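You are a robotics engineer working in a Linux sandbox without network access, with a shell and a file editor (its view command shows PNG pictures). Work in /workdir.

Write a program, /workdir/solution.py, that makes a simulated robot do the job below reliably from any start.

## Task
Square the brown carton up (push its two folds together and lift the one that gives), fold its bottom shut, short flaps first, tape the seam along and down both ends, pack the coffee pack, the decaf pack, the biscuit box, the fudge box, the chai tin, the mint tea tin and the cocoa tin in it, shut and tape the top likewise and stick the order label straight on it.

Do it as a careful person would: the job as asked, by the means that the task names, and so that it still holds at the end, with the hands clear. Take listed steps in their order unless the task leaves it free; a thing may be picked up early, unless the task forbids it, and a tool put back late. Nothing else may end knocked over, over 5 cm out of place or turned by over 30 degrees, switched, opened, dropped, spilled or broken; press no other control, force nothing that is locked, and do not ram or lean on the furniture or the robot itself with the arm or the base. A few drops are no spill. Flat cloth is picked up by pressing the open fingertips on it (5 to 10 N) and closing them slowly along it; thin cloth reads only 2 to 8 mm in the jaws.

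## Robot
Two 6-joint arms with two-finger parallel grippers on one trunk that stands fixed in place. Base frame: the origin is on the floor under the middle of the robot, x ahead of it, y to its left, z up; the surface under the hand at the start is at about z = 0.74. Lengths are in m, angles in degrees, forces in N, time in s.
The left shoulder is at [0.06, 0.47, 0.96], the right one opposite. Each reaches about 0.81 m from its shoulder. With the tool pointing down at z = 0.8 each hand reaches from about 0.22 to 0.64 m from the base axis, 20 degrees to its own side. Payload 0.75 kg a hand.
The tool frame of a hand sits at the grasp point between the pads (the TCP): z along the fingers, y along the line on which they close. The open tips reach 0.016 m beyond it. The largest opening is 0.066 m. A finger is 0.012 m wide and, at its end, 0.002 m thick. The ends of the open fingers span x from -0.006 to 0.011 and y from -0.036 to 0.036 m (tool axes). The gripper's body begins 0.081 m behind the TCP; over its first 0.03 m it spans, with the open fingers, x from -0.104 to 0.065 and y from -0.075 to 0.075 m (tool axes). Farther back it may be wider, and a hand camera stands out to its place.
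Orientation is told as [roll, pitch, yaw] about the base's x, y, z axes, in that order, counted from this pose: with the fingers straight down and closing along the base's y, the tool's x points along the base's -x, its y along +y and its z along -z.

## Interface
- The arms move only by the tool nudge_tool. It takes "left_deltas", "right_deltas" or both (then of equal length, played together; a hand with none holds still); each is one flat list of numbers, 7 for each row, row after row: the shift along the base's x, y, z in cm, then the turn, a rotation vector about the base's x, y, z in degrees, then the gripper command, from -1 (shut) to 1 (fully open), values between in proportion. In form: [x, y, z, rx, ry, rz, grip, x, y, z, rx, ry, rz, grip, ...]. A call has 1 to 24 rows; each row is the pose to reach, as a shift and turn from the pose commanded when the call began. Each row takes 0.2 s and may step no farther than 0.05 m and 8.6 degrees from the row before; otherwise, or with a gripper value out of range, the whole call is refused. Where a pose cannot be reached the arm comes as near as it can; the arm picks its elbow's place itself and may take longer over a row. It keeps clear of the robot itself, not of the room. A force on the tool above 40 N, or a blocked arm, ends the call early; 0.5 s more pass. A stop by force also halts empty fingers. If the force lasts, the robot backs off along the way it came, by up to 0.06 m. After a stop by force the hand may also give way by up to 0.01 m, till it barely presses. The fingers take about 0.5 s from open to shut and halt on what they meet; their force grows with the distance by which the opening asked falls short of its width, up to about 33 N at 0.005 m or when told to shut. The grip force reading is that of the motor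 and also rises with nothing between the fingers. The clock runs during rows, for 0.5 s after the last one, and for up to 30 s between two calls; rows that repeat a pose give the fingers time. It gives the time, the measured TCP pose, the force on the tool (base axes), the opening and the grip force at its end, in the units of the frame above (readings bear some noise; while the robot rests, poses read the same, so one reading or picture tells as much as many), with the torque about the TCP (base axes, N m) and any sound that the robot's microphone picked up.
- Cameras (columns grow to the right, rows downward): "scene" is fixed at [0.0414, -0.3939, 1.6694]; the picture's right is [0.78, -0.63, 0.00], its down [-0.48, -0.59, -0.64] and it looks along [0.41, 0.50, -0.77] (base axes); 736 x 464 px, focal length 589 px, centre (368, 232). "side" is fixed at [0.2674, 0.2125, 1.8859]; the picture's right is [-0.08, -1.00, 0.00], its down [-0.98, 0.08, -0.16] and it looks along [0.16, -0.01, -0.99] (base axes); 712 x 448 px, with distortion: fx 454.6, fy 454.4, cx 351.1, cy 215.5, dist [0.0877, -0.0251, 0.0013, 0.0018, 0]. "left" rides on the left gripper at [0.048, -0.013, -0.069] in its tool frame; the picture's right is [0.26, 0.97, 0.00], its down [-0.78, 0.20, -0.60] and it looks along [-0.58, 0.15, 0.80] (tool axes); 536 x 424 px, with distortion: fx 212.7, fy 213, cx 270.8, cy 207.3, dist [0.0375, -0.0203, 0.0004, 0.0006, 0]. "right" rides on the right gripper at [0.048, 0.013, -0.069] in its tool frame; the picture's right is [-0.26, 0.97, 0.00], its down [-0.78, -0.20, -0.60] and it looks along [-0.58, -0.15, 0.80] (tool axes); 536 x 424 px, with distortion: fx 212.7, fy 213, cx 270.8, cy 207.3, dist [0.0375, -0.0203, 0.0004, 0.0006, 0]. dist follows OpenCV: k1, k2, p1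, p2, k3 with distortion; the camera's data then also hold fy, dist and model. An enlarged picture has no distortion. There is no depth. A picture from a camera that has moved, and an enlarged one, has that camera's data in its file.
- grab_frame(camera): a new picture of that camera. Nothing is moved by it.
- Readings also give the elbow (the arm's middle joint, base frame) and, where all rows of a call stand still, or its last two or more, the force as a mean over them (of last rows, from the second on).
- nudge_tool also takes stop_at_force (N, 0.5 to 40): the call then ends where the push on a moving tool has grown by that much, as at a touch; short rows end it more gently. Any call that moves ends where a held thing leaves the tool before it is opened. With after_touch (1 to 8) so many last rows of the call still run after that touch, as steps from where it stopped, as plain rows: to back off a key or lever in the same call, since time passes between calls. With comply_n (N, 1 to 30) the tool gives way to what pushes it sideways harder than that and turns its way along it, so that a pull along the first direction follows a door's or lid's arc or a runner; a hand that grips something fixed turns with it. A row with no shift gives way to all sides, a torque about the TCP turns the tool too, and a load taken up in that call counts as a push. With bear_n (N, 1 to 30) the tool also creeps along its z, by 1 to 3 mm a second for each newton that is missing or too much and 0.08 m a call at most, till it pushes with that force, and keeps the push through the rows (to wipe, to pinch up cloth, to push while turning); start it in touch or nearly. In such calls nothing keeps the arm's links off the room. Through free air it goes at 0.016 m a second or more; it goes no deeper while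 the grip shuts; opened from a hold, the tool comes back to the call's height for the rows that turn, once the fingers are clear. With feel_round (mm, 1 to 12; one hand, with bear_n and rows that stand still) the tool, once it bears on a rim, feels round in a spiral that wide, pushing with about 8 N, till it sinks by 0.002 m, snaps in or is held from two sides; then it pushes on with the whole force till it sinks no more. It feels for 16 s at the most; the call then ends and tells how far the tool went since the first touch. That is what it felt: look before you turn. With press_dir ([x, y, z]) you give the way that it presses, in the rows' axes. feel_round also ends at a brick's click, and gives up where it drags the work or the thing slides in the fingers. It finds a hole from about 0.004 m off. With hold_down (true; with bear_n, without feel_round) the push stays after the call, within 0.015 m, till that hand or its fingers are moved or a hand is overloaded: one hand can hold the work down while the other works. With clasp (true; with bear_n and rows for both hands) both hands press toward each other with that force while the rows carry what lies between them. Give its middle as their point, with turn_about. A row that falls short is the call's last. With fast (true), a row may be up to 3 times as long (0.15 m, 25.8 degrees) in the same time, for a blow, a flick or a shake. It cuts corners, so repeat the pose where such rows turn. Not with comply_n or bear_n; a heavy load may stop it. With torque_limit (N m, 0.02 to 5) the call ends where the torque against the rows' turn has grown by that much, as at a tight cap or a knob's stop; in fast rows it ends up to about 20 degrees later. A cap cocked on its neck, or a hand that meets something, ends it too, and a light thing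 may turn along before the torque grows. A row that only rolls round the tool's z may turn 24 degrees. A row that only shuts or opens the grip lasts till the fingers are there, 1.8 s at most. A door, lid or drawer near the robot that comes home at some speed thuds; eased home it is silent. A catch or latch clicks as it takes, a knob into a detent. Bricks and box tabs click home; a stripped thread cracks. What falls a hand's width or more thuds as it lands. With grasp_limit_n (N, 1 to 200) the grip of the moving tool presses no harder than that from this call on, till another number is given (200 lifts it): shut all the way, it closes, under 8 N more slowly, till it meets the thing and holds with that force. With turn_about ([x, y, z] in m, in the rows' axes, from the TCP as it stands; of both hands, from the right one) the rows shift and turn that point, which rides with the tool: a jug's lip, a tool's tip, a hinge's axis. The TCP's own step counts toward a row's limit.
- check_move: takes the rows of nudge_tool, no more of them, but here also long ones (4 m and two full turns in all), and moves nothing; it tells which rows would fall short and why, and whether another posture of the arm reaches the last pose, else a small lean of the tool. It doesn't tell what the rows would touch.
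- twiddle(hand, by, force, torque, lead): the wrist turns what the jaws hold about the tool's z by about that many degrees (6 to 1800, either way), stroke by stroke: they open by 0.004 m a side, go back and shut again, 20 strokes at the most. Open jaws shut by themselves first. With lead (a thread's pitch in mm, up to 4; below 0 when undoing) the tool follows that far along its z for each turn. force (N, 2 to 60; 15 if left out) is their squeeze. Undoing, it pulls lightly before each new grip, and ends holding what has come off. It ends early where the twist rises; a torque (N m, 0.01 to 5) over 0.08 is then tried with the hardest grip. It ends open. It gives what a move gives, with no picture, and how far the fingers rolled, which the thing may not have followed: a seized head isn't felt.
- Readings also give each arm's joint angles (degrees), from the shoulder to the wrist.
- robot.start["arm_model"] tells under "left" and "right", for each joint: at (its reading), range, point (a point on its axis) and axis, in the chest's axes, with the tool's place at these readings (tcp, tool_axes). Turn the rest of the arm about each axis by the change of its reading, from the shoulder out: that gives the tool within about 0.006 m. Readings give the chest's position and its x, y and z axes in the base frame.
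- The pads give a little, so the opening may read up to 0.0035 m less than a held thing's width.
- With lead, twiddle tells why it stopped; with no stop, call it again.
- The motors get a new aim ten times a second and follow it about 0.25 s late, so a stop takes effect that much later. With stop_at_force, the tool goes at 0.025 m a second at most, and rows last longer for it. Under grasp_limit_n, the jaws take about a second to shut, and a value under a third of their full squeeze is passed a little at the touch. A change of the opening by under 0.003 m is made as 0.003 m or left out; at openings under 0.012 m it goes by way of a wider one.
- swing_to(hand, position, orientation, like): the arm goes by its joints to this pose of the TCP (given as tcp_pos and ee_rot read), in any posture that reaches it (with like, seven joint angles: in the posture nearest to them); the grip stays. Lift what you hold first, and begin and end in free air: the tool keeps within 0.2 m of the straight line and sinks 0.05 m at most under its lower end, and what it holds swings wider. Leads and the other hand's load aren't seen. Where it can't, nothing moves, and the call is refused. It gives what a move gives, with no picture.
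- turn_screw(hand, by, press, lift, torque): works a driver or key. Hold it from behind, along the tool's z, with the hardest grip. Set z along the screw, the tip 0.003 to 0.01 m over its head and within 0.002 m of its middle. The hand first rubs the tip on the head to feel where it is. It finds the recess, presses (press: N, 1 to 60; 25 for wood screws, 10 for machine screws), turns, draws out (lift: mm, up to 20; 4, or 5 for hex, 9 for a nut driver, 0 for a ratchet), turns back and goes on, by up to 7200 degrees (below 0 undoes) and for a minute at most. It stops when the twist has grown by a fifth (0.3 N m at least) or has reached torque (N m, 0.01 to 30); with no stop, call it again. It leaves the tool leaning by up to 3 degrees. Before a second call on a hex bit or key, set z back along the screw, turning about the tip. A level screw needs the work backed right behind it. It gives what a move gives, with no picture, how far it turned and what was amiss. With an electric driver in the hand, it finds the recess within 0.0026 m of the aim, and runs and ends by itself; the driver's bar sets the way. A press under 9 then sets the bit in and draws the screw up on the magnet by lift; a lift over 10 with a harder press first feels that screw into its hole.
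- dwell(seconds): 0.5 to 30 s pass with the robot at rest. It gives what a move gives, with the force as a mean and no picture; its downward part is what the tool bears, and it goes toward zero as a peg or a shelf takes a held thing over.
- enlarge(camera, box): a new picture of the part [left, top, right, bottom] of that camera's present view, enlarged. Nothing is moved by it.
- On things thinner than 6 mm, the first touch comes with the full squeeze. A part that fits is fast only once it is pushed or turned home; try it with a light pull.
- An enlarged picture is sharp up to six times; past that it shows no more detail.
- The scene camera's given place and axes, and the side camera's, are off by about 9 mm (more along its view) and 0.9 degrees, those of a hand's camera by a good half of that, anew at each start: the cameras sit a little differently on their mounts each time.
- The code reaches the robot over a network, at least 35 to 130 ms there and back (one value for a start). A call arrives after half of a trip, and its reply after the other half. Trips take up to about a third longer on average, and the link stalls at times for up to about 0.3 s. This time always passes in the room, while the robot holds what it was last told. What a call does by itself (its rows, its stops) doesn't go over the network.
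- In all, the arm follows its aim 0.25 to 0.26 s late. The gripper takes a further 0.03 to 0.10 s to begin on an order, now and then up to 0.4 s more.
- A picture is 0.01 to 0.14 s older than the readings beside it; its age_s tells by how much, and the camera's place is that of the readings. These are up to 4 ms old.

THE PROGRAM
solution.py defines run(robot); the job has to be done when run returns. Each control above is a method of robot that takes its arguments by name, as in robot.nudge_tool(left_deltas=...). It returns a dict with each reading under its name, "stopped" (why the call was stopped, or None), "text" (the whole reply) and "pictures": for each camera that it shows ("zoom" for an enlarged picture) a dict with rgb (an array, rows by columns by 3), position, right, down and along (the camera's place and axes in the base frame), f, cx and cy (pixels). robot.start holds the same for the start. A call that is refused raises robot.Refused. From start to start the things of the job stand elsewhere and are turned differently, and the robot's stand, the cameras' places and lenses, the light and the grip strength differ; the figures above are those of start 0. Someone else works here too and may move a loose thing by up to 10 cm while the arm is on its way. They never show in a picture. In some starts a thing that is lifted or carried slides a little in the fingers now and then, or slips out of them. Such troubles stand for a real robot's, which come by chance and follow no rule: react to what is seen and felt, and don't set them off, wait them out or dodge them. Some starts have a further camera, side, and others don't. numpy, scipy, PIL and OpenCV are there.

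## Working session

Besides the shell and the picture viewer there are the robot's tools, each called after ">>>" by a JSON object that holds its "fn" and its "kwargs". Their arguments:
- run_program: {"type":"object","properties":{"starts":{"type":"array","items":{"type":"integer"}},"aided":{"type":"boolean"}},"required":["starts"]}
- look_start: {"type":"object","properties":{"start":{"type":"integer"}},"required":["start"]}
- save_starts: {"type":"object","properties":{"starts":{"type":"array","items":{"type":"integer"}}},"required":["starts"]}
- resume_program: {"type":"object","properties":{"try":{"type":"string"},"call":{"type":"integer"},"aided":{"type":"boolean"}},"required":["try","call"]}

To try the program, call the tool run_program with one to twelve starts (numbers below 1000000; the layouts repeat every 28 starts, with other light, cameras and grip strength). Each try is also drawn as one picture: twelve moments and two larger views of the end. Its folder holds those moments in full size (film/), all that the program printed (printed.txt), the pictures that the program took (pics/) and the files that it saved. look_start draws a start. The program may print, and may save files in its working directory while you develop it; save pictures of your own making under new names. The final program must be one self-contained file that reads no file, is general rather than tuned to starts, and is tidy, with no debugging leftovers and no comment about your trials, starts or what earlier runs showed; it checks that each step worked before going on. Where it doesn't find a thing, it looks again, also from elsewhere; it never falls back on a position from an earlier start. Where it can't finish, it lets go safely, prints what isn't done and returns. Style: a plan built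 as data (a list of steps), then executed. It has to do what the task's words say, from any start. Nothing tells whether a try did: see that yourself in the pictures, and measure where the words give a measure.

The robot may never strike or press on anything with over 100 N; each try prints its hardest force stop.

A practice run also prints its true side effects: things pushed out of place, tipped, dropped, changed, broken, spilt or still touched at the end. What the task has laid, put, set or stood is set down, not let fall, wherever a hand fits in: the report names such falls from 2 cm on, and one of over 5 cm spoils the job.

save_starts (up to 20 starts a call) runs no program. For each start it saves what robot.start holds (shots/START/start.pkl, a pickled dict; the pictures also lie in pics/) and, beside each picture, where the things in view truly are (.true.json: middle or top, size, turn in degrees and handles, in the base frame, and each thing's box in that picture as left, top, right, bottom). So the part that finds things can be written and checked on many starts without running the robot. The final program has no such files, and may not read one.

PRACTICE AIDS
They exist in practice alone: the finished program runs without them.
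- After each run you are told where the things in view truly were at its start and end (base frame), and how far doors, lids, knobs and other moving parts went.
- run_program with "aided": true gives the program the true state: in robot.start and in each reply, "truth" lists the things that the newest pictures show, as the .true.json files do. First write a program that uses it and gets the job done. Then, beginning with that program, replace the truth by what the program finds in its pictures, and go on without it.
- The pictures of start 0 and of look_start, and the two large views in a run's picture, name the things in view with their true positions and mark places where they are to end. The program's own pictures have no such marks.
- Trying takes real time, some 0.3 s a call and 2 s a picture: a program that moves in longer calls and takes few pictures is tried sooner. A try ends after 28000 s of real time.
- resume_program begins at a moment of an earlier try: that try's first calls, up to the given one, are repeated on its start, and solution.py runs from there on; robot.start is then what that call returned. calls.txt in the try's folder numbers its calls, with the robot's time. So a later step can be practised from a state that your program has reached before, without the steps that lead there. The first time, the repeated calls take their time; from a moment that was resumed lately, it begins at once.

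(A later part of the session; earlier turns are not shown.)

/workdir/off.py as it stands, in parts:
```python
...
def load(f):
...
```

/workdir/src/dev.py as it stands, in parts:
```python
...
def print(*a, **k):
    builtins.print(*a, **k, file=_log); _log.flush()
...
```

>>> {"fn": "run_program", "kwargs": {"starts": [21,49,77,48,47,50,51,60], "aided": true}}

```text
start 21: the program ran to its end; ended at 364 s after 222 calls; force stops 0; side effects: none; picture: runs/198_start21/film.png
truly, at the start (base frame, m): brown carton middle [0.45, 0.015, 0.742], turned -90.0 degrees; coffee pack middle [0.293, 0.282, 0.757], turned 92.0 degrees; brown carton inside top [0.405, 0.015, 0.828], turned -90.0 degrees; decaf pack middle [0.681, 0.219, 0.757], turned -111.0 degrees; biscuit box middle [0.464, 0.421, 0.755], turned -171.0 degrees; fudge box middle [0.43, 0.294, 0.754], turned -68.0 degrees; chai tin middle [0.586, 0.417, 0.758], turned -19.0 degrees; mint tea tin middle [0.323, 0.392, 0.758], turned 91.0 degrees; cocoa tin middle [0.512, 0.236, 0.758], turned -140.0 degrees; order label middle [0.695, -0.37, 0.815], turned -90.0 degrees; brown carton back bottom flap middle [0.356, -0.155, 0.752], turned to 0.0 degrees (shut 90.0, open 0.0); brown carton front bottom flap middle [0.356, 0.015, 0.742], turned to 0.0 degrees (shut 90.0, open 0.0); brown carton left bottom flap middle [0.36, 0.05, 0.749], turned to 0.0 degrees (shut 90.0, open 0.0); brown carton back wall middle [0.45, -0.155, 0.752], turned to 178.0 degrees (shut 90.0, open 0.0); brown carton left wall middle [0.45, 0.05, 0.749], turned to 2.0 degrees (shut 90.0, open 0.0); brown carton back top flap middle [0.544, -0.155, 0.752], turned to 0.0 degrees (shut 90.0, open 0.0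)
truly, at the end (base frame, m): brown carton middle [0.412, 0.038, 0.792], turned -19.0 degrees; coffee pack middle [0.293, 0.282, 0.757], turned 92.0 degrees; brown carton inside top [0.384, -0.044, 0.748], turned -19.0 degrees; decaf pack middle [0.681, 0.219, 0.757], turned -111.0 degrees; biscuit box middle [0.464, 0.421, 0.755], turned -171.0 degrees; fudge box middle [0.43, 0.294, 0.754], turned -68.0 degrees; chai tin middle [0.586, 0.417, 0.758], turned -19.0 degrees; mint tea tin middle [0.323, 0.392, 0.758], turned 91.0 degrees; cocoa tin middle [0.512, 0.236, 0.758], turned -140.0 degrees; order label middle [0.695, -0.37, 0.815], turned -90.0 degrees; brown carton back top flap middle [0.363, -0.128, 0.886], turned to 0.3 degrees (shut 90.0, open 0.0); brown carton front top flap middle [0.412, 0.037, 0.886], turned to 1.0 degrees (shut 90.0, open 0.0); brown carton left top flap middle [0.272, -0.007, 0.882], turned to 0.1 degrees (shut 90.0, open 0.0); brown carton right top flap middle [0.503, -0.084, 0.882], turned to -0.2 degrees (shut 90.0, open 0.0); brown carton back wall middle [0.362, -0.128, 0.792], turned to 92.1 degrees (shut 90.0, open 0.0); brown carton left wall middle [0.272, -0.006, 0.792], turned to 87.9 degrees (shut 90.0, open 0.0)
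truly, parts that move: brown carton back bottom flap turns from 90 (shut) to 0 (open) degrees: 0 at the start, -0.5 to 90.4 on the way, 90.3 at the end; brown carton front bottom flap turns from 90 (shut) to 0 (open) degrees: 0 at the start, 0 to 90.4 on the way, 90.3 at the end; brown carton left bottom flap turns from 90 (shut) to 0 (open) degrees: 0 at the start, 0 to 154.1 on the way, 91.4 at the end; brown carton back wall turns from 90 (shut) to 0 (open) degrees: 178 at the start, 45 to 178 on the way, 92.1 at the end; brown carton left wall turns from 90 (shut) to 0 (open) degrees: 2 at the start, 2 to 135 on the way, 87.9 at the end; brown carton back top flap turns from 90 (shut) to 0 (open) degrees: 0 at the start, 0 to 0.3 on the way, 0.3 at the end; brown carton front top flap turns from 90 (shut) to 0 (open) degrees: 0 at the start, 0 to 1.9 on the way, 1 at the end; brown carton left top flap turns from 90 (shut) to 0 (open) degrees: 0 at the start, 0 to 0.1 on the way, 0.1 at the end

start 49: the program ran to its end; ended at 390 s after 230 calls; force stops 0; side effects: none; picture: runs/198_start49/film.png
truly, at the start (base frame, m): brown carton middle [0.45, 0.015, 0.742], turned -90.0 degrees; coffee pack middle [0.293, 0.282, 0.757], turned 92.0 degrees; brown carton inside top [0.405, 0.015, 0.828], turned -90.0 degrees; decaf pack middle [0.681, 0.219, 0.757], turned -111.0 degrees; biscuit box middle [0.464, 0.421, 0.755], turned -172.0 degrees; fudge box middle [0.43, 0.294, 0.754], turned -68.0 degrees; chai tin middle [0.586, 0.417, 0.758], turned -19.0 degrees; mint tea tin middle [0.323, 0.392, 0.758], turned 91.0 degrees; cocoa tin middle [0.512, 0.236, 0.758], turned -140.0 degrees; order label middle [0.695, -0.37,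 0.815], turned -90.0 degrees; brown carton back bottom flap middle [0.356, -0.155, 0.752], turned to 0.0 degrees (shut 90.0, open 0.0); brown carton front bottom flap middle [0.356, 0.015, 0.742], turned to 0.0 degrees (shut 90.0, open 0.0); brown carton left bottom flap middle [0.36, 0.05, 0.749], turned to 0.0 degrees (shut 90.0, open 0.0); brown carton back wall middle [0.45, -0.155, 0.752], turned to 178.0 degrees (shut 90.0, open 0.0); brown carton left wall middle [0.45, 0.05, 0.749], turned to 2.0 degrees (shut 90.0, open 0.0); brown carton back top flap middle [0.544, -0.155, 0.752], turned to 0.0 degrees (shut 90.0, open 0.0)
truly, at the end (base frame, m): brown carton middle [0.411, 0.041, 0.792], turned -19.0 degrees; coffee pack middle [0.293, 0.282, 0.757], turned 92.0 degrees; brown carton inside top [0.382, -0.041, 0.748], turned -19.0 degrees; decaf pack middle [0.681, 0.219, 0.757], turned -111.0 degrees; biscuit box middle [0.464, 0.421, 0.755], turned -172.0 degrees; fudge box middle [0.43, 0.294, 0.754], turned -68.0 degrees; chai tin middle [0.586, 0.417, 0.758], turned -19.0 degrees; mint tea tin middle [0.323, 0.392, 0.758], turned 91.0 degrees; cocoa tin middle [0.512, 0.236, 0.758], turned -140.0 degrees; order label middle [0.695, -0.37, 0.815], turned -90.0 degrees; brown carton back top flap middle [0.359, -0.125, 0.886], turned to 0.2 degrees (shut 90.0, open 0.0); brown carton front top flap middle [0.41, 0.04, 0.886], turned to 1.1 degrees (shut 90.0, open 0.0); brown carton left top flap middle [0.27, -0.002, 0.882], turned to 0.1 degrees (shut 90.0, open 0.0); brown carton right top flap middle [0.5, -0.082, 0.882], turned to -0.1 degrees (shut 90.0, open 0.0); brown carton back wall middle [0.359, -0.125, 0.792], turned to 92.3 degrees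 (shut 90.0, open 0.0); brown carton left wall middle [0.27, -0.002, 0.792], turned to 87.7 degrees (shut 90.0, open 0.0)
truly, parts that move: brown carton back bottom flap turns from 90 (shut) to 0 (open) degrees: 0 at the start, -0.7 to 90.4 on the way, 90.2 at the end; brown carton front bottom flap turns from 90 (shut) to 0 (open) degrees: 0 at the start, 0 to 90.4 on the way, 90.3 at the end; brown carton left bottom flap turns from 90 (shut) to 0 (open) degrees: 0 at the start, 0 to 154.2 on the way, 92.2 at the end; brown carton back wall turns from 90 (shut) to 0 (open) degrees: 178 at the start, 45 to 178 on the way, 92.3 at the end; brown carton left wall turns from 90 (shut) to 0 (open) degrees: 2 at the start, 2 to 135 on the way, 87.7 at the end; brown carton back top flap turns from 90 (shut) to 0 (open) degrees: 0 at the start, 0 to 0.3 on the way, 0.2 at the end; brown carton front top flap turns from 90 (shut) to 0 (open) degrees: 0 at the start, 0 to 2.1 on the way, 1.1 at the end; brown carton left top flap turns from 90 (shut) to 0 (open) degrees: 0 at the start, 0 to 0.1 on the way, 0.1 at the end

start 77: the program ran to its end; ended at 369 s after 223 calls; force stops 0; side effects: none; picture: runs/198_start77/film.png
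truly, at the start (base frame, m): brown carton middle [0.45, 0.015, 0.742], turned -90.0 degrees; coffee pack middle [0.293, 0.282, 0.757], turned 92.0 degrees; brown carton inside top [0.405, 0.015, 0.828], turned -90.0 degrees; decaf pack middle [0.681, 0.219, 0.757], turned -111.0 degrees; biscuit box middle [0.464, 0.421, 0.755], turned -172.0 degrees; fudge box middle [0.43, 0.294, 0.754], turned -68.0 degrees; chai tin middle [0.586, 0.417, 0.758], turned -19.0 degrees; mint tea tin middle [0.323, 0.392, 0.758], turned 91.0 degrees; cocoa tin middle [0.512, 0.236, 0.758], turned -140.0 degrees; order label middle [0.695, -0.37, 0.815], turned -90.0 degrees; brown carton front bottom flap middle [0.356, 0.015, 0.742], turned to 0.0 degrees (shut 90.0, open 0.0); brown carton left bottom flap middle [0.36, 0.05, 0.749], turned to 0.0 degrees (shut 90.0, open 0.0); brown carton back bottom flap middle [0.356, -0.155, 0.752], turned to 0.0 degrees (shut 90.0, open 0.0); brown carton left wall middle [0.45, 0.05, 0.749], turned to 2.0 degrees (shut 90.0, open 0.0); brown carton back wall middle [0.45, -0.155, 0.752], turned to 178.0 degrees (shut 90.0, open 0.0); brown carton right bottom flap middle [0.36, -0.19, 0.745], turned to -0.0 degrees (shut 90.0, open 0.0)
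truly, at the end (base frame, m): brown carton middle [0.402, 0.04, 0.792], turned -15.0 degrees; coffee pack middle [0.293, 0.282, 0.757], turned 92.0 degrees; brown carton inside top [0.38, -0.044, 0.748], turned -15.0 degrees; decaf pack middle [0.681, 0.219, 0.757], turned -111.0 degrees; biscuit box middle [0.464, 0.421, 0.755], turned -172.0 degrees; fudge box middle [0.43, 0.294, 0.754], turned -68.0 degrees; chai tin middle [0.586, 0.417, 0.758], turned -19.0 degrees; mint tea tin middle [0.323, 0.392, 0.758], turned 91.0 degrees; cocoa tin middle [0.512, 0.236, 0.758], turned -140.0 degrees; order label middle [0.695, -0.37, 0.815], turned -90.0 degrees; brown carton back top flap middle [0.363, -0.129, 0.886], turned to 0.1 degrees (shut 90.0, open 0.0); brown carton front top flap middle [0.402, 0.039, 0.886], turned to 1.1 degrees (shut 90.0, open 0.0); brown carton left top flap middle [0.265, -0.014, 0.882], turned to 0.1 degrees (shut 90.0, open 0.0); brown carton right top flap middle [0.5, -0.076, 0.882], turned to -0.1 degrees (shut 90.0, open 0.0); brown carton back wall middle [0.363, -0.13, 0.792], turned to 92.1 degrees (shut 90.0, open 0.0); brown carton left wall middle [0.265, -0.014, 0.792], turned to 87.9 degrees (shut 90.0, open 0.0)
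truly, parts that move: brown carton front bottom flap turns from 90 (shut) to 0 (open) degrees: 0 at the start, 0 to 90.4 on the way, 90.3 at the end; brown carton left bottom flap turns from 90 (shut) to 0 (open) degrees: 0 at the start, 0 to 154.3 on the way, 91.5 at the end; brown carton back bottom flap turns from 90 (shut) to 0 (open) degrees: 0 at the start, -0.4 to 90.4 on the way, 90.2 at the end; brown carton left wall turns from 90 (shut) to 0 (open) degrees: 2 at the start, 2 to 135 on the way, 87.9 at the end; brown carton back wall turns from 90 (shut) to 0 (open) degrees: 178 at the start, 45 to 178 on the way, 92.1 at the end; brown carton right bottom flap turns from 90 (shut) to 0 (open) degrees: -0 at the start, -0 to 152 on the way, 90.6 at the end; brown carton front top flap turns from 90 (shut) to 0 (open) degrees: 0 at the start, 0 to 1.8 on the way, 1.1 at the end; brown carton left top flap turns from 90 (shut) to 0 (open) degrees: 0 at the start, 0 to 0.1 on the way, 0.1 at the end

start 48: the program ran to its end; ended at 374 s after 241 calls; force stops 0; side effects: none; picture: runs/198_start48/film.png
truly, at the start (base frame, m): brown carton middle [0.485, 0.017, 0.742], turned -88.0 degrees; coffee pack middle [0.342, 0.201, 0.757], turned -10.0 degrees; brown carton inside top [0.44, 0.015, 0.828], turned -88.0 degrees; decaf pack middle [0.713, 0.338, 0.757], turned 92.0 degrees; biscuit box middle [0.483, 0.23, 0.755], turned 63.0 degrees; fudge box middle [0.613, 0.396, 0.754], turned 22.0 degrees; chai tin middle [0.601, 0.182, 0.758], turned -111.0 degrees; mint tea tin middle [0.48, 0.399, 0.758], turned -132.0 degrees; cocoa tin middle [0.625, 0.289, 0.758], turned 160.0 degrees; order label middle [0.746, -0.307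, 0.815], turned -80.0 degrees; brown carton front bottom flap middle [0.391, 0.013, 0.742], turned to 0.0 degrees (shut 90.0, open 0.0); brown carton back bottom flap middle [0.398, -0.156, 0.752], turned to 0.0 degrees (shut 90.0, open 0.0); brown carton left bottom flap middle [0.393, 0.049, 0.749], turned to 0.0 degrees (shut 90.0, open 0.0); brown carton right bottom flap middle [0.403, -0.191, 0.745], turned to -0.0 degrees (shut 90.0, open 0.0); brown carton back wall middle [0.491, -0.152, 0.752], turned to 178.0 degrees (shut 90.0, open 0.0); brown carton left wall middle [0.483, 0.052, 0.749], turned to 2.0 degrees (shut 90.0, open 0.0)
truly, at the end (base frame, m): brown carton middle [0.402, 0.034, 0.792], turned -18.0 degrees; coffee pack middle [0.342, 0.206, 0.757], turned -5.0 degrees; brown carton inside top [0.374, -0.048, 0.748], turned -18.0 degrees; decaf pack middle [0.713, 0.338, 0.757], turned 92.0 degrees; biscuit box middle [0.483, 0.23, 0.755], turned 63.0 degrees; fudge box middle [0.613, 0.396, 0.754], turned 22.0 degrees; chai tin middle [0.606, 0.203, 0.758], turned -93.0 degrees; mint tea tin middle [0.48, 0.399, 0.758], turned -132.0 degrees; cocoa tin middle [0.625, 0.289, 0.758], turned 160.0 degrees; order label middle [0.746, -0.307, 0.815], turned -80.0 degrees; brown carton back top flap middle [0.353, -0.132, 0.886], turned to 0.5 degrees (shut 90.0, open 0.0); brown carton front top flap middle [0.402, 0.033, 0.886], turned to 1.3 degrees (shut 90.0, open 0.0); brown carton left top flap middle [0.262, -0.011, 0.882], turned to 1.0 degrees (shut 90.0, open 0.0); brown carton right top flap middle [0.493, -0.087, 0.882], turned to -0.0 degrees (shut 90.0, open 0.0); brown carton back wall middle [0.353, -0.132, 0.792], turned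 to 92.1 degrees (shut 90.0, open 0.0); brown carton left wall middle [0.262, -0.011, 0.792], turned to 87.9 degrees (shut 90.0, open 0.0)
truly, parts that move: brown carton front bottom flap turns from 90 (shut) to 0 (open) degrees: 0 at the start, 0 to 90.4 on the way, 90.3 at the end; brown carton back bottom flap turns from 90 (shut) to 0 (open) degrees: 0 at the start, -0.9 to 90.4 on the way, 90.2 at the end; brown carton left bottom flap turns from 90 (shut) to 0 (open) degrees: 0 at the start, 0 to 153.8 on the way, 91.3 at the end; brown carton right bottom flap turns from 90 (shut) to 0 (open) degrees: -0 at the start, -0 to 152.5 on the way, 92.2 at the end; brown carton back wall turns from 90 (shut) to 0 (open) degrees: 178 at the start, 45 to 178 on the way, 92.1 at the end; brown carton left wall turns from 90 (shut) to 0 (open) degrees: 2 at the start, 2 to 135 on the way, 87.9 at the end; brown carton front top flap turns from 90 (shut) to 0 (open) degrees: 0 at the start, 0 to 1.9 on the way, 1.3 at the end; brown carton left top flap turns from 90 (shut) to 0 (open) degrees: 0 at the start, 0 to 1.2 on the way, 1 at the end

start 47: the program ran to its end; ended at 369 s after 223 calls; force stops 0; side effects: none; picture: runs/198_start47/film.png
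truly, at the start (base frame, m): brown carton middle [0.449, -0.04, 0.742], turned -106.0 degrees; coffee pack middle [0.348, 0.257, 0.757], turned 99.0 degrees; brown carton inside top [0.406, -0.027, 0.828], turned -106.0 degrees; decaf pack middle [0.432, 0.147, 0.757], turned 178.0 degrees; biscuit box middle [0.577, 0.4, 0.755], turned -178.0 degrees; fudge box middle [0.565, 0.228, 0.754], turned 21.0 degrees; chai tin middle [0.408, 0.423, 0.758], turned -179.0 degrees; mint tea tin middle [0.508, 0.302, 0.758], turned 179.0 degrees; cocoa tin middle [0.629, 0.105, 0.758], turned -40.0 degrees; order label middle [0.678, -0.325, 0.815], turned -85.0 degrees; brown carton left bottom flap middle [0.372, 0.019, 0.749], turned to 0.0 degrees (shut 90.0, open 0.0); brown carton front bottom flap middle [0.358, -0.014, 0.742], turned to 0.0 degrees (shut 90.0, open 0.0); brown carton left wall middle [0.458, -0.006, 0.749], turned to 2.0 degrees (shut 90.0, open 0.0); brown carton back bottom flap middle [0.312, -0.177, 0.752], turned to 0.0 degrees (shut 90.0, open 0.0); brown carton back wall middle [0.402, -0.203, 0.752], turned to 178.0 degrees (shut 90.0, open 0.0); brown carton right bottom flap middle [0.306, -0.212, 0.745], turned to -0.0 degrees (shut 90.0, open 0.0)
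truly, at the end (base frame, m): brown carton middle [0.403, 0.032, 0.792], turned -18.0 degrees; coffee pack middle [0.348, 0.257, 0.757], turned 99.0 degrees; brown carton inside top [0.375, -0.05, 0.748], turned -18.0 degrees; decaf pack middle [0.438, 0.162, 0.757], turned 169.0 degrees; biscuit box middle [0.577, 0.4, 0.755], turned -178.0 degrees; fudge box middle [0.565, 0.228, 0.754], turned 21.0 degrees; chai tin middle [0.408, 0.423, 0.758], turned -179.0 degrees; mint tea tin middle [0.508, 0.302, 0.758], turned 179.0 degrees; cocoa tin middle [0.63, 0.107, 0.758], turned -40.0 degrees; order label middle [0.678, -0.325, 0.815], turned -85.0 degrees; brown carton back top flap middle [0.354, -0.135, 0.886], turned to -0.0 degrees (shut 90.0, open 0.0); brown carton front top flap middle [0.403, 0.031, 0.886], turned to 1.0 degrees (shut 90.0, open 0.0); brown carton left top flap middle [0.263, -0.013, 0.882], turned to 0.2 degrees (shut 90.0, open 0.0); brown carton right top flap middle [0.494, -0.09, 0.882], turned to -0.0 degrees (shut 90.0, open 0.0); brown carton back wall middle [0.354, -0.135, 0.792], turned to 92.1 degrees (shut 90.0, open 0.0); brown carton left wall middle [0.263, -0.013, 0.792], turned to 87.9 degrees (shut 90.0, open 0.0)
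truly, parts that move: brown carton left bottom flap turns from 90 (shut) to 0 (open) degrees: 0 at the start, 0 to 154.7 on the way, 91.8 at the end; brown carton front bottom flap turns from 90 (shut) to 0 (open) degrees: 0 at the start, 0 to 90.4 on the way, 90.3 at the end; brown carton left wall turns from 90 (shut) to 0 (open) degrees: 2 at the start, 2 to 135 on the way, 87.9 at the end; brown carton back bottom flap turns from 90 (shut) to 0 (open) degrees: 0 at the start, -0.1 to 90.4 on the way, 90.2 at the end; brown carton back wall turns from 90 (shut) to 0 (open) degrees: 178 at the start, 45 to 178 on the way, 92.1 at the end; brown carton right bottom flap turns from 90 (shut) to 0 (open) degrees: -0 at the start, -0 to 152.2 on the way, 92.1 at the end; brown carton left top flap turns from 90 (shut) to 0 (open) degrees: 0 at the start, 0 to 0.2 on the way, 0.2 at the end; brown carton front top flap turns from 90 (shut) to 0 (open) degrees: 0 at the start, 0 to 2.1 on the way, 1 at the end

start 50: the program ran to its end; ended at 356 s after 226 calls; force stops 0; side effects: none; picture: runs/198_start50/film.png
truly, at the start (base frame, m): brown carton middle [0.45, 0.115, 0.742], turned -90.0 degrees; coffee pack middle [0.355, 0.294, 0.757], turned -3.0 degrees; brown carton inside top [0.405, 0.115, 0.828], turned -90.0 degrees; decaf pack middle [0.472, 0.312, 0.757], turned -124.0 degrees; biscuit box middle [0.656, 0.131, 0.755], turned 66.0 degrees; fudge box middle [0.651, 0.244, 0.754], turned 31.0 degrees; chai tin middle [0.303, 0.447, 0.758], turned 174.0 degrees; mint tea tin middle [0.376, 0.539, 0.758], turned 11.0 degrees; cocoa tin middle [0.655, 0.448, 0.758], turned -58.0 degrees; order label middle [0.695, -0.27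, 0.815], turned -90.0 degrees; brown carton back bottom flap middle [0.356, -0.055, 0.752], turned to 0.0 degrees (shut 90.0, open 0.0); brown carton front bottom flap middle [0.356, 0.115, 0.742], turned to 0.0 degrees (shut 90.0, open 0.0); brown carton right bottom flap middle [0.36, -0.09, 0.745], turned to -0.0 degrees (shut 90.0, open 0.0); brown carton left bottom flap middle [0.36, 0.15, 0.749], turned to 0.0 degrees (shut 90.0, open 0.0); brown carton back wall middle [0.45, -0.055, 0.752], turned to 178.0 degrees (shut 90.0, open 0.0); brown carton right wall middle [0.45, -0.09, 0.745], turned to 2.0 degrees (shut 90.0, open 0.0)
truly, at the end (base frame, m): brown carton middle [0.407, 0.03, 0.792], turned -15.0 degrees; coffee pack middle [0.356, 0.299, 0.757], turned 0.0 degrees; decaf pack middle [0.478, 0.331, 0.757], turned -123.0 degrees; biscuit box middle [0.656, 0.131, 0.755], turned 66.0 degrees; fudge box middle [0.651, 0.244, 0.754], turned 31.0 degrees; chai tin middle [0.303, 0.447, 0.758], turned 174.0 degrees; mint tea tin middle [0.376, 0.539, 0.758], turned 11.0 degrees; cocoa tin middle [0.655, 0.448, 0.758], turned -58.0 degrees; order label middle [0.695, -0.27, 0.815], turned -90.0 degrees; brown carton back top flap middle [0.367, -0.138, 0.886], turned to 0.7 degrees (shut 90.0, open 0.0); brown carton front top flap middle [0.407, 0.029, 0.886], turned to 0.9 degrees (shut 90.0, open 0.0); brown carton left top flap middle [0.27, -0.022, 0.882], turned to 0.1 degrees (shut 90.0, open 0.0); brown carton right top flap middle [0.505, -0.086, 0.882], turned to -0.1 degrees (shut 90.0, open 0.0); brown carton back wall middle [0.367, -0.139, 0.792], turned to 92.1 degrees (shut 90.0, open 0.0); red tape gun middle [0.463, -0.327, 0.769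], turned 10.0 degrees; brown carton left wall middle [0.27, -0.022, 0.792], turned to 87.9 degrees (shut 90.0, open 0.0)
truly, parts that move: brown carton back bottom flap turns from 90 (shut) to 0 (open) degrees: 0 at the start, -0.8 to 90.3 on the way, 90.2 at the end; brown carton front bottom flap turns from 90 (shut) to 0 (open) degrees: 0 at the start, 0 to 90.4 on the way, 90.3 at the end; brown carton right bottom flap turns from 90 (shut) to 0 (open) degrees: -0 at the start, -0 to 151.9 on the way, 91.7 at the end; brown carton left bottom flap turns from 90 (shut) to 0 (open) degrees: 0 at the start, 0 to 154.4 on the way, 91.5 at the end; brown carton back wall turns from 90 (shut) to 0 (open) degrees: 178 at the start, 45 to 178 on the way, 92.1 at the end; brown carton right wall turns from 90 (shut) to 0 (open) degrees: 2 at the start, 2 to 135 on the way, 87.9 at the end; brown carton back top flap turns from 90 (shut) to 0 (open) degrees: 0 at the start, 0 to 0.8 on the way, 0.7 at the end; brown carton right top flap turns from 90 (shut) to 0 (open) degrees: -0 at the start, -0.1 to -0 on the way, -0.1 at the end

start 51: the program ran to its end; ended at 410 s after 257 calls; force stops 0; side effects: none; picture: runs/198_start51/film.png
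truly, at the start (base frame, m): brown carton middle [0.5, 0.065, 0.742], turned -90.0 degrees; coffee pack middle [0.39, 0.28, 0.757], turned -87.0 degrees; brown carton inside top [0.455, 0.065, 0.828], turned -90.0 degrees; decaf pack middle [0.475, 0.28, 0.757], turned -92.0 degrees; biscuit box middle [0.695, 0.18, 0.755], turned -56.0 degrees; fudge box middle [0.695, 0.365, 0.754], turned 138.0 degrees; chai tin middle [0.43, 0.478, 0.758], turned -109.0 degrees; mint tea tin middle [0.395, 0.376, 0.758], turned -73.0 degrees; cocoa tin middle [0.569, 0.47, 0.758], turned -113.0 degrees; order label middle [0.745, -0.32, 0.815], turned -90.0 degrees; brown carton left bottom flap middle [0.41, 0.1, 0.749], turned to 0.0 degrees (shut 90.0, open 0.0); brown carton left wall middle [0.5, 0.1, 0.749], turned to 2.0 degrees (shut 90.0, open 0.0); brown carton back bottom flap middle [0.406, -0.105, 0.752], turned to 0.0 degrees (shut 90.0, open 0.0); brown carton front bottom flap middle [0.406, 0.065, 0.742], turned to 0.0 degrees (shut 90.0, open 0.0); brown carton left top flap middle [0.59, 0.1, 0.749], turned to 0.0 degrees (shut 90.0, open 0.0); brown carton right bottom flap middle [0.41, -0.14, 0.745], turned to -0.0 degrees (shut 90.0, open 0.0)
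truly, at the end (base frame, m): brown carton middle [0.431, 0.019, 0.864], turned -108.0 degrees; coffee pack middle [0.39, 0.28, 0.757], turned -87.0 degrees; brown carton inside top [0.446, -0.077, 0.861], turned -108.0 degrees; decaf pack middle [0.474, 0.28, 0.757], turned -93.0 degrees; biscuit box middle [0.695, 0.18, 0.755], turned -56.0 degrees; fudge box middle [0.695, 0.365, 0.754], turned 138.0 degrees; chai tin middle [0.43, 0.478, 0.758], turned -109.0 degrees; mint tea tin middle [0.395, 0.376, 0.758], turned -73.0 degrees; cocoa tin middle [0.569, 0.47, 0.758], turned -113.0 degrees; order label middle [0.745, -0.32, 0.815], turned -90.0 degrees; brown carton right top flap middle [0.317, -0.039, 0.985], turned to 0.5 degrees (shut 90.0, open 0.0); brown carton right wall middle [0.403, -0.067, 0.985], turned to 88.2 degrees (shut 90.0, open 0.0); brown carton back top flap middle [0.288, -0.117, 0.863], turned to -0.1 degrees (shut 90.0, open 0.0); brown carton front top flap middle [0.341, 0.047, 0.864], turned to 1.0 degrees (shut 90.0, open 0.0); brown carton right bottom flap middle [0.447, -0.081, 0.942], turned to 90.7 degrees (shut 90.0, open 0.0); brown carton back wall middle [0.377, -0.146, 0.863], turned to 91.8 degrees (shut 90.0, open 0.0)
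truly, parts that move: brown carton left bottom flap turns from 90 (shut) to 0 (open) degrees: 0 at the start, 0 to 154.3 on the way, 92.2 at the end; brown carton left wall turns from 90 (shut) to 0 (open) degrees: 2 at the start, 2 to 135 on the way, 88.2 at the end; brown carton back bottom flap turns from 90 (shut) to 0 (open) degrees: 0 at the start, -1.4 to 90.4 on the way, 90.3 at the end; brown carton front bottom flap turns from 90 (shut) to 0 (open) degrees: 0 at the start, 0 to 90.4 on the way, 90.3 at the end; brown carton left top flap turns from 90 (shut) to 0 (open) degrees: 0 at the start, 0 to 0.2 on the way, 0.2 at the end; brown carton right bottom flap turns from 90 (shut) to 0 (open) degrees: -0 at the start, -0 to 153.3 on the way, 90.7 at the end; brown carton back wall turns from 90 (shut) to 0 (open) degrees: 178 at the start, 45 to 178 on the way, 91.8 at the end; brown carton back top flap turns from 90 (shut) to 0 (open) degrees: 0 at the start, -0.1 to 0 on the way, -0.1 at the end

start 60: the program ran to its end; ended at 429 s after 269 calls; force stops 0; side effects: none; picture: runs/198_start60/film.png
truly, at the start (base frame, m): brown carton middle [0.4, -0.085, 0.742], turned -90.0 degrees; coffee pack middle [0.304, 0.172, 0.757], turned -114.0 degrees; brown carton inside top [0.355, -0.085, 0.828], turned -90.0 degrees; decaf pack middle [0.42, 0.333, 0.757], turned 74.0 degrees; biscuit box middle [0.461, 0.151, 0.755], turned 24.0 degrees; fudge box middle [0.603, -0.041, 0.754], turned -148.0 degrees; chai tin middle [0.575, 0.096, 0.758], turned 164.0 degrees; mint tea tin middle [0.5, 0.245, 0.758], turned 106.0 degrees; cocoa tin middle [0.618, 0.211, 0.758], turned 14.0 degrees; order label middle [0.645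, -0.47, 0.815], turned -90.0 degrees; brown carton left wall middle [0.4, -0.05, 0.749], turned to 2.0 degrees (shut 90.0, open 0.0); brown carton back wall middle [0.4, -0.255, 0.752], turned to 178.0 degrees (shut 90.0, open 0.0); brown carton front bottom flap middle [0.306, -0.085, 0.742], turned to 0.0 degrees (shut 90.0, open 0.0); brown carton left bottom flap middle [0.31, -0.05, 0.749], turned to 0.0 degrees (shut 90.0, open 0.0); brown carton front top flap middle [0.494, -0.085, 0.742], turned to 0.0 degrees (shut 90.0, open 0.0); brown carton back bottom flap middle [0.306, -0.255, 0.752], turned to 0.0 degrees (shut 90.0, open 0.0)
truly, at the end (base frame, m): brown carton middle [0.407, 0.036, 0.792], turned -19.0 degrees; coffee pack middle [0.304, 0.172, 0.757], turned -114.0 degrees; brown carton inside top [0.379, -0.046, 0.748], turned -19.0 degrees; decaf pack middle [0.42, 0.333, 0.757], turned 74.0 degrees; biscuit box middle [0.592, 0.324, 0.755], turned -1.0 degrees; fudge box middle [0.607, -0.276, 0.754], turned 179.0 degrees; chai tin middle [0.575, 0.096, 0.758], turned 164.0 degrees; mint tea tin middle [0.5, 0.245, 0.758], turned 106.0 degrees; cocoa tin middle [0.618, 0.211, 0.758], turned 14.0 degrees; order label middle [0.645, -0.47, 0.815], turned -90.0 degrees; brown carton back top flap middle [0.354, -0.13, 0.886], turned to 0.1 degrees (shut 90.0, open 0.0); brown carton front top flap middle [0.407, 0.035, 0.886], turned to 1.1 degrees (shut 90.0, open 0.0); brown carton left top flap middle [0.266, -0.007, 0.882], turned to 0.0 degrees (shut 90.0, open 0.0); brown carton right top flap middle [0.496, -0.087, 0.882], turned to -0.0 degrees (shut 90.0, open 0.0); brown carton back wall middle [0.354, -0.13, 0.792], turned to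 91.7 degrees (shut 90.0, open 0.0); brown carton left wall middle [0.266, -0.007, 0.792], turned to 88.3 degrees (shut 90.0, open 0.0)
truly, parts that move: brown carton left wall turns from 90 (shut) to 0 (open) degrees: 2 at the start, 2 to 135 on the way, 88.3 at the end; brown carton back wall turns from 90 (shut) to 0 (open) degrees: 178 at the start, 45 to 178 on the way, 91.7 at the end; brown carton front bottom flap turns from 90 (shut) to 0 (open) degrees: 0 at the start, 0 to 90.4 on the way, 90.3 at the end; brown carton left bottom flap turns from 90 (shut) to 0 (open) degrees: 0 at the start, 0 to 154.9 on the way, 92.4 at the end; brown carton front top flap turns from 90 (shut) to 0 (open) degrees: 0 at the start, 0 to 1.9 on the way, 1.1 at the end; brown carton back bottom flap turns from 90 (shut) to 0 (open) degrees: 0 at the start, -3.4 to 90.4 on the way, 90.2 at the end; brown carton left top flap turns from 90 (shut) to 0 (open) degrees: 0 at the start, 0 to 0 on the way, 0 at the end; brown carton back top flap turns from 90 (shut) to 0 (open) degrees: 0 at the start, 0 to 0.3 on the way, 0.1 at the end
```

```bash
cd /workdir; for d in runs/198_*; do echo $d; grep -h "turn t=" $d/log.txt | cut -c9-; done
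```

```text
runs/198_start21
t=339.9 angle 0 low 136 l(7,-85,35) r(6,93,36)
t=341.9 angle 3 low 239 l(7,-85,35) r(7,94,35)
t=346.7 angle 214 low 187 l(10,-85,30) r(8,93,31)
t=349.0 angle 213 low 129 l(9,-84,30) r(8,93,31)
t=350.9 angle 188 low 68 l(11,-85,23) r(7,93,26)
t=353.2 angle 180 low 52 l(11,-145,106) r(7,151,110)
runs/198_start47
t=344.3 angle 360 low 136 l(11,-92,33) r(12,89,34)
t=346.2 angle 2 low 241 l(11,-91,33) r(12,90,34)
t=351.1 angle 147 low 171 l(11,-92,36) r(9,88,37)
t=353.5 angle 147 low 113 l(10,-92,36) r(9,88,36)
t=355.6 angle 180 low 56 l(9,-91,36) r(8,88,36)
t=357.9 angle 180 low 52 l(6,-151,110) r(4,144,108)
runs/198_start48
t=349.9 angle 360 low 136 l(15,-96,35) r(17,83,34)
t=351.8 angle 2 low 240 l(15,-97,35) r(16,83,34)
t=356.4 angle 153 low 172 l(4,-96,38) r(6,82,36)
t=358.5 angle 153 low 114 l(3,-96,39) r(5,82,37)
t=360.4 angle 182 low 58 l(2,-96,35) r(4,83,33)
t=362.6 angle 180 low 52 l(-1,-155,107) r(1,140,110)
runs/198_start49
t=364.1 angle 360 low 136 l(7,-84,35) r(7,93,34)
t=366.2 angle 1 low 241 l(6,-84,35) r(7,94,35)
t=371.1 angle 169 low 173 l(11,-84,33) r(9,93,32)
t=373.5 angle 169 low 114 l(10,-83,34) r(9,93,32)
t=375.6 angle 183 low 60 l(8,-84,34) r(7,93,32)
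t=378.0 angle 180 low 52 l(9,-144,106) r(6,151,110)
runs/198_start50
t=332.0 angle 360 low 136 l(8,-84,35) r(6,92,35)
t=333.8 angle 14 low 235 l(7,-84,33) r(6,92,32)
t=338.4 angle 185 low 179 l(9,-83,29) r(9,92,31)
t=340.6 angle 171 low 118 l(8,-83,30) r(9,92,32)
t=342.5 angle 185 low 62 l(7,-84,29) r(7,91,31)
t=344.7 angle 180 low 52 l(1,-148,106) r(7,150,111)
runs/198_start51
t=340.8 angle 360 low 136 l(14,-92,34) r(15,86,34)
t=342.6 angle 41 low 225 l(11,-92,31) r(12,86,32)
t=347.4 angle 238 low 205 l(11,-92,22) r(8,85,22)
t=349.7 angle 238 low 146 l(11,-92,22) r(8,85,22)
t=351.6 angle 270 low 123 l(26,-92,25) r(26,86,25)
t=353.9 angle 270 low 124 l(-30,-152,29) r(-44,141,26)
runs/198_start60
t=404.9 angle 0 low 136 l(10,-90,35) r(14,88,33)
t=406.8 angle 1 low 240 l(9,-89,35) r(14,89,33)
t=411.6 angle 147 low 174 l(10,-89,34) r(7,88,38)
t=414.0 angle 147 low 115 l(10,-89,35) r(7,87,38)
t=415.9 angle 183 low 59 l(9,-90,34) r(5,88,36)
t=418.2 angle 180 low 52 l(6,-150,107) r(2,146,112)
runs/198_start77
t=343.8 angle 360 low 136 l(5,-85,36) r(8,94,35)
t=345.7 angle 3 low 241 l(5,-84,36) r(8,94,34)
t=350.7 angle 187 low 175 l(9,-84,33) r(12,94,32)
t=353.0 angle 186 low 115 l(9,-84,33) r(12,93,32)
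t=354.9 angle 185 low 63 l(7,-85,29) r(10,93,29)
t=357.5 angle 180 low 52 l(2,-147,107) r(14,148,107)
```

```bash
cd /workdir; cat py; cat uv.py | head -40; ./py - <<'E'
import pickle,cv2,glob,numpy as np
rows=[]
for s,t in (('21',346),('47',351),('51',347)):
    f=sorted(glob.glob(f'runs/198_start{s}/v*_turn.pkl'))
    print(f)
    row=[]
    for g in f[1:3]:
        d=pickle.load(open(g,'rb'))
        row+=[cv2.resize(cv2.imdecode(v['jpg'],1)[...,::-1],(402,318)) for v in d['views']]
    rows.append(np.hstack(row))
cv2.imwrite('v/a.png',np.vstack(rows))
E
```

```text
#!/bin/bash
cd /workdir; PYTHONPATH=/workdir:$PYTHONPATH python3 "$@"
from off import *
ims=[]
for pat in sys.argv[2:]:
  for f in sorted(glob.glob('runs/%s*/%s*.pkl'%(sys.argv[1],pat))):
    V,d=load(f); print(f,len(V))
    ims+=[draw(v,carton) for v in V]
sheet(ims,3 if len(ims)>4 else 2,0.9 if len(ims)>4 else 1.1)
['runs/198_start21/v0341_turn.pkl', 'runs/198_start21/v0346_turn.pkl']
['runs/198_start47/v0346_turn.pkl', 'runs/198_start47/v0351_turn.pkl']
['runs/198_start51/v0342_turn.pkl', 'runs/198_start51/v0347_turn.pkl']
```

View /workdir/v/a.png

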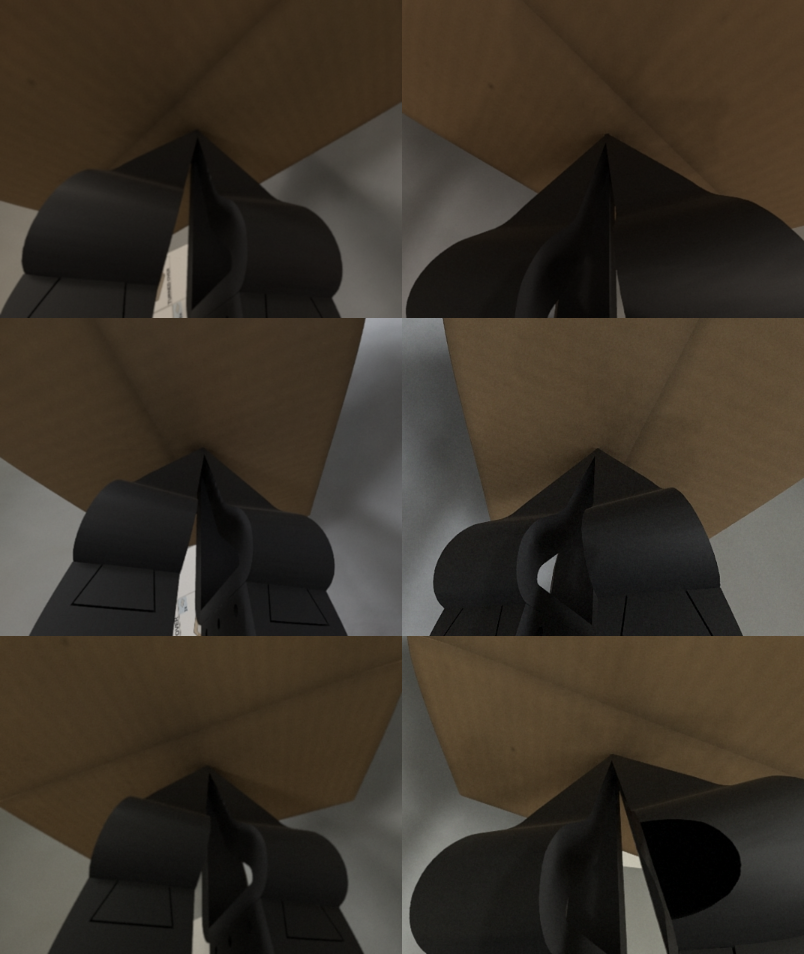

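```bash
cd /workdir; cat off.py | head -50; cat ed.py
```

```text
import sys,pickle,json,glob,os,types,time
exec(''.join(open(f'/workdir/src/{n}.py').read()+'\n' for n in 'core see calib rig job fold tape pack label plan'.split() if os.path.exists(f'/workdir/src/{n}.py')))
from PIL import Image
np.set_printoptions(precision=4, suppress=True, linewidth=200)
def ints(v): return '(' + ','.join(str(int(round(float(x)))) for x in v) + ')'
start=pickle.load(open('/workdir/shots/0/start.pkl','rb'))
job=Job(types.SimpleNamespace(start=start)); L,R=job.arms; rig=job.rig; carton=job.carton
def load(f):
    d=pickle.load(open(f,'rb')); V=[]
    for s in d['views']:
        v=View.__new__(View); v.rgb=cv2.imdecode(s['jpg'],1); v.pose=Pose(*s['pose']); v.K,v.dist=s['K'],s['dist']; v.size=np.array(v.rgb.shape[1::-1]); v.masks={}
        v.clear=np.unpackbits(s['clear'])[:v.size.prod()].reshape(v.size[::-1])>0; v.balance(s['grey']); v.arm=L if s['arm']=='left' else R; v.hand=Pose(*s['tool']); V.append(v)
    carton.lying=d['carton'][1]
    if d['carton'][0] is not None: carton.arrange(d['carton'][0])
    for t in job.things:
        if d['things'][t.name] is not None and len(d['things'][t.name])==3: t.arrange(d['things'][t.name])
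    return V,d
def draw(v,*things,gain=1.3):
    im=np.clip(v.rgb*float(gain),0,255).astype(np.uint8)
    for t in things:
        for p in t.pieces:
            for _,E in p.parts:
                for a,b,*_ in E:
                    P=p.pose@np.linspace(a,b,6)
                    if ((v.pose.inv()@P)[:,2]>0.01).all(): cv2.polylines(im,[np.int32((v.project(P)-0.5)*16)],False,(0,255,255),1,cv2.LINE_AA,4)
    return im
def sheet(ims,cols=3,scale=1.0):
    ims=list(ims); ims+=[ims[0]*0]*(-len(ims)%cols)
    Image.fromarray(cv2.resize(np.vstack([np.hstack(ims[i:i+cols]) for i in range(0,len(ims),cols)]),None,fx=scale,fy=scale,interpolation=cv2.INTER_AREA)).save('/workdir/v/a.png')
def why(arm,pose):
    (q,_),span=arm.postures(pose); hull=pose@HAND_HULL
    v={'lo%d'%np.argmin(q-JOINT_RANGE[:,0]):(q-JOINT_RANGE[:,0]).min(),'hi%d'%np.argmin(JOINT_RANGE[:,1]-q):(JOINT_RANGE[:,1]-q).min(),'sing':q[4]-8,'span':(UPPER_ARM+FOREARM-0.003-span)/0.003,'beam':np.maximum(hull[:,0]-BEAM_FRONT,hull[:,2]-BEAM_TOP).min()/0.003}
    k=min(v,key=v.get); return '%s:%d'%(k,v[k])
def _p(f): return '/workdir/src/'+f+('' if f.endswith('.py') else '.py')
def sub(f,a,b):
    s=open(_p(f)).read(); assert s.count(a)==1,(f,a,s.count(a)); open(_p(f),'w').write(s.replace(a,b))
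def cut(f,a,b,new):
    """replace from marker a up to marker b (None: the end)"""
    s=open(_p(f)).read(); i=s.index(a); j=s.index(b,i) if b else len(s); open(_p(f),'w').write(s[:i]+new+s[j:])
```

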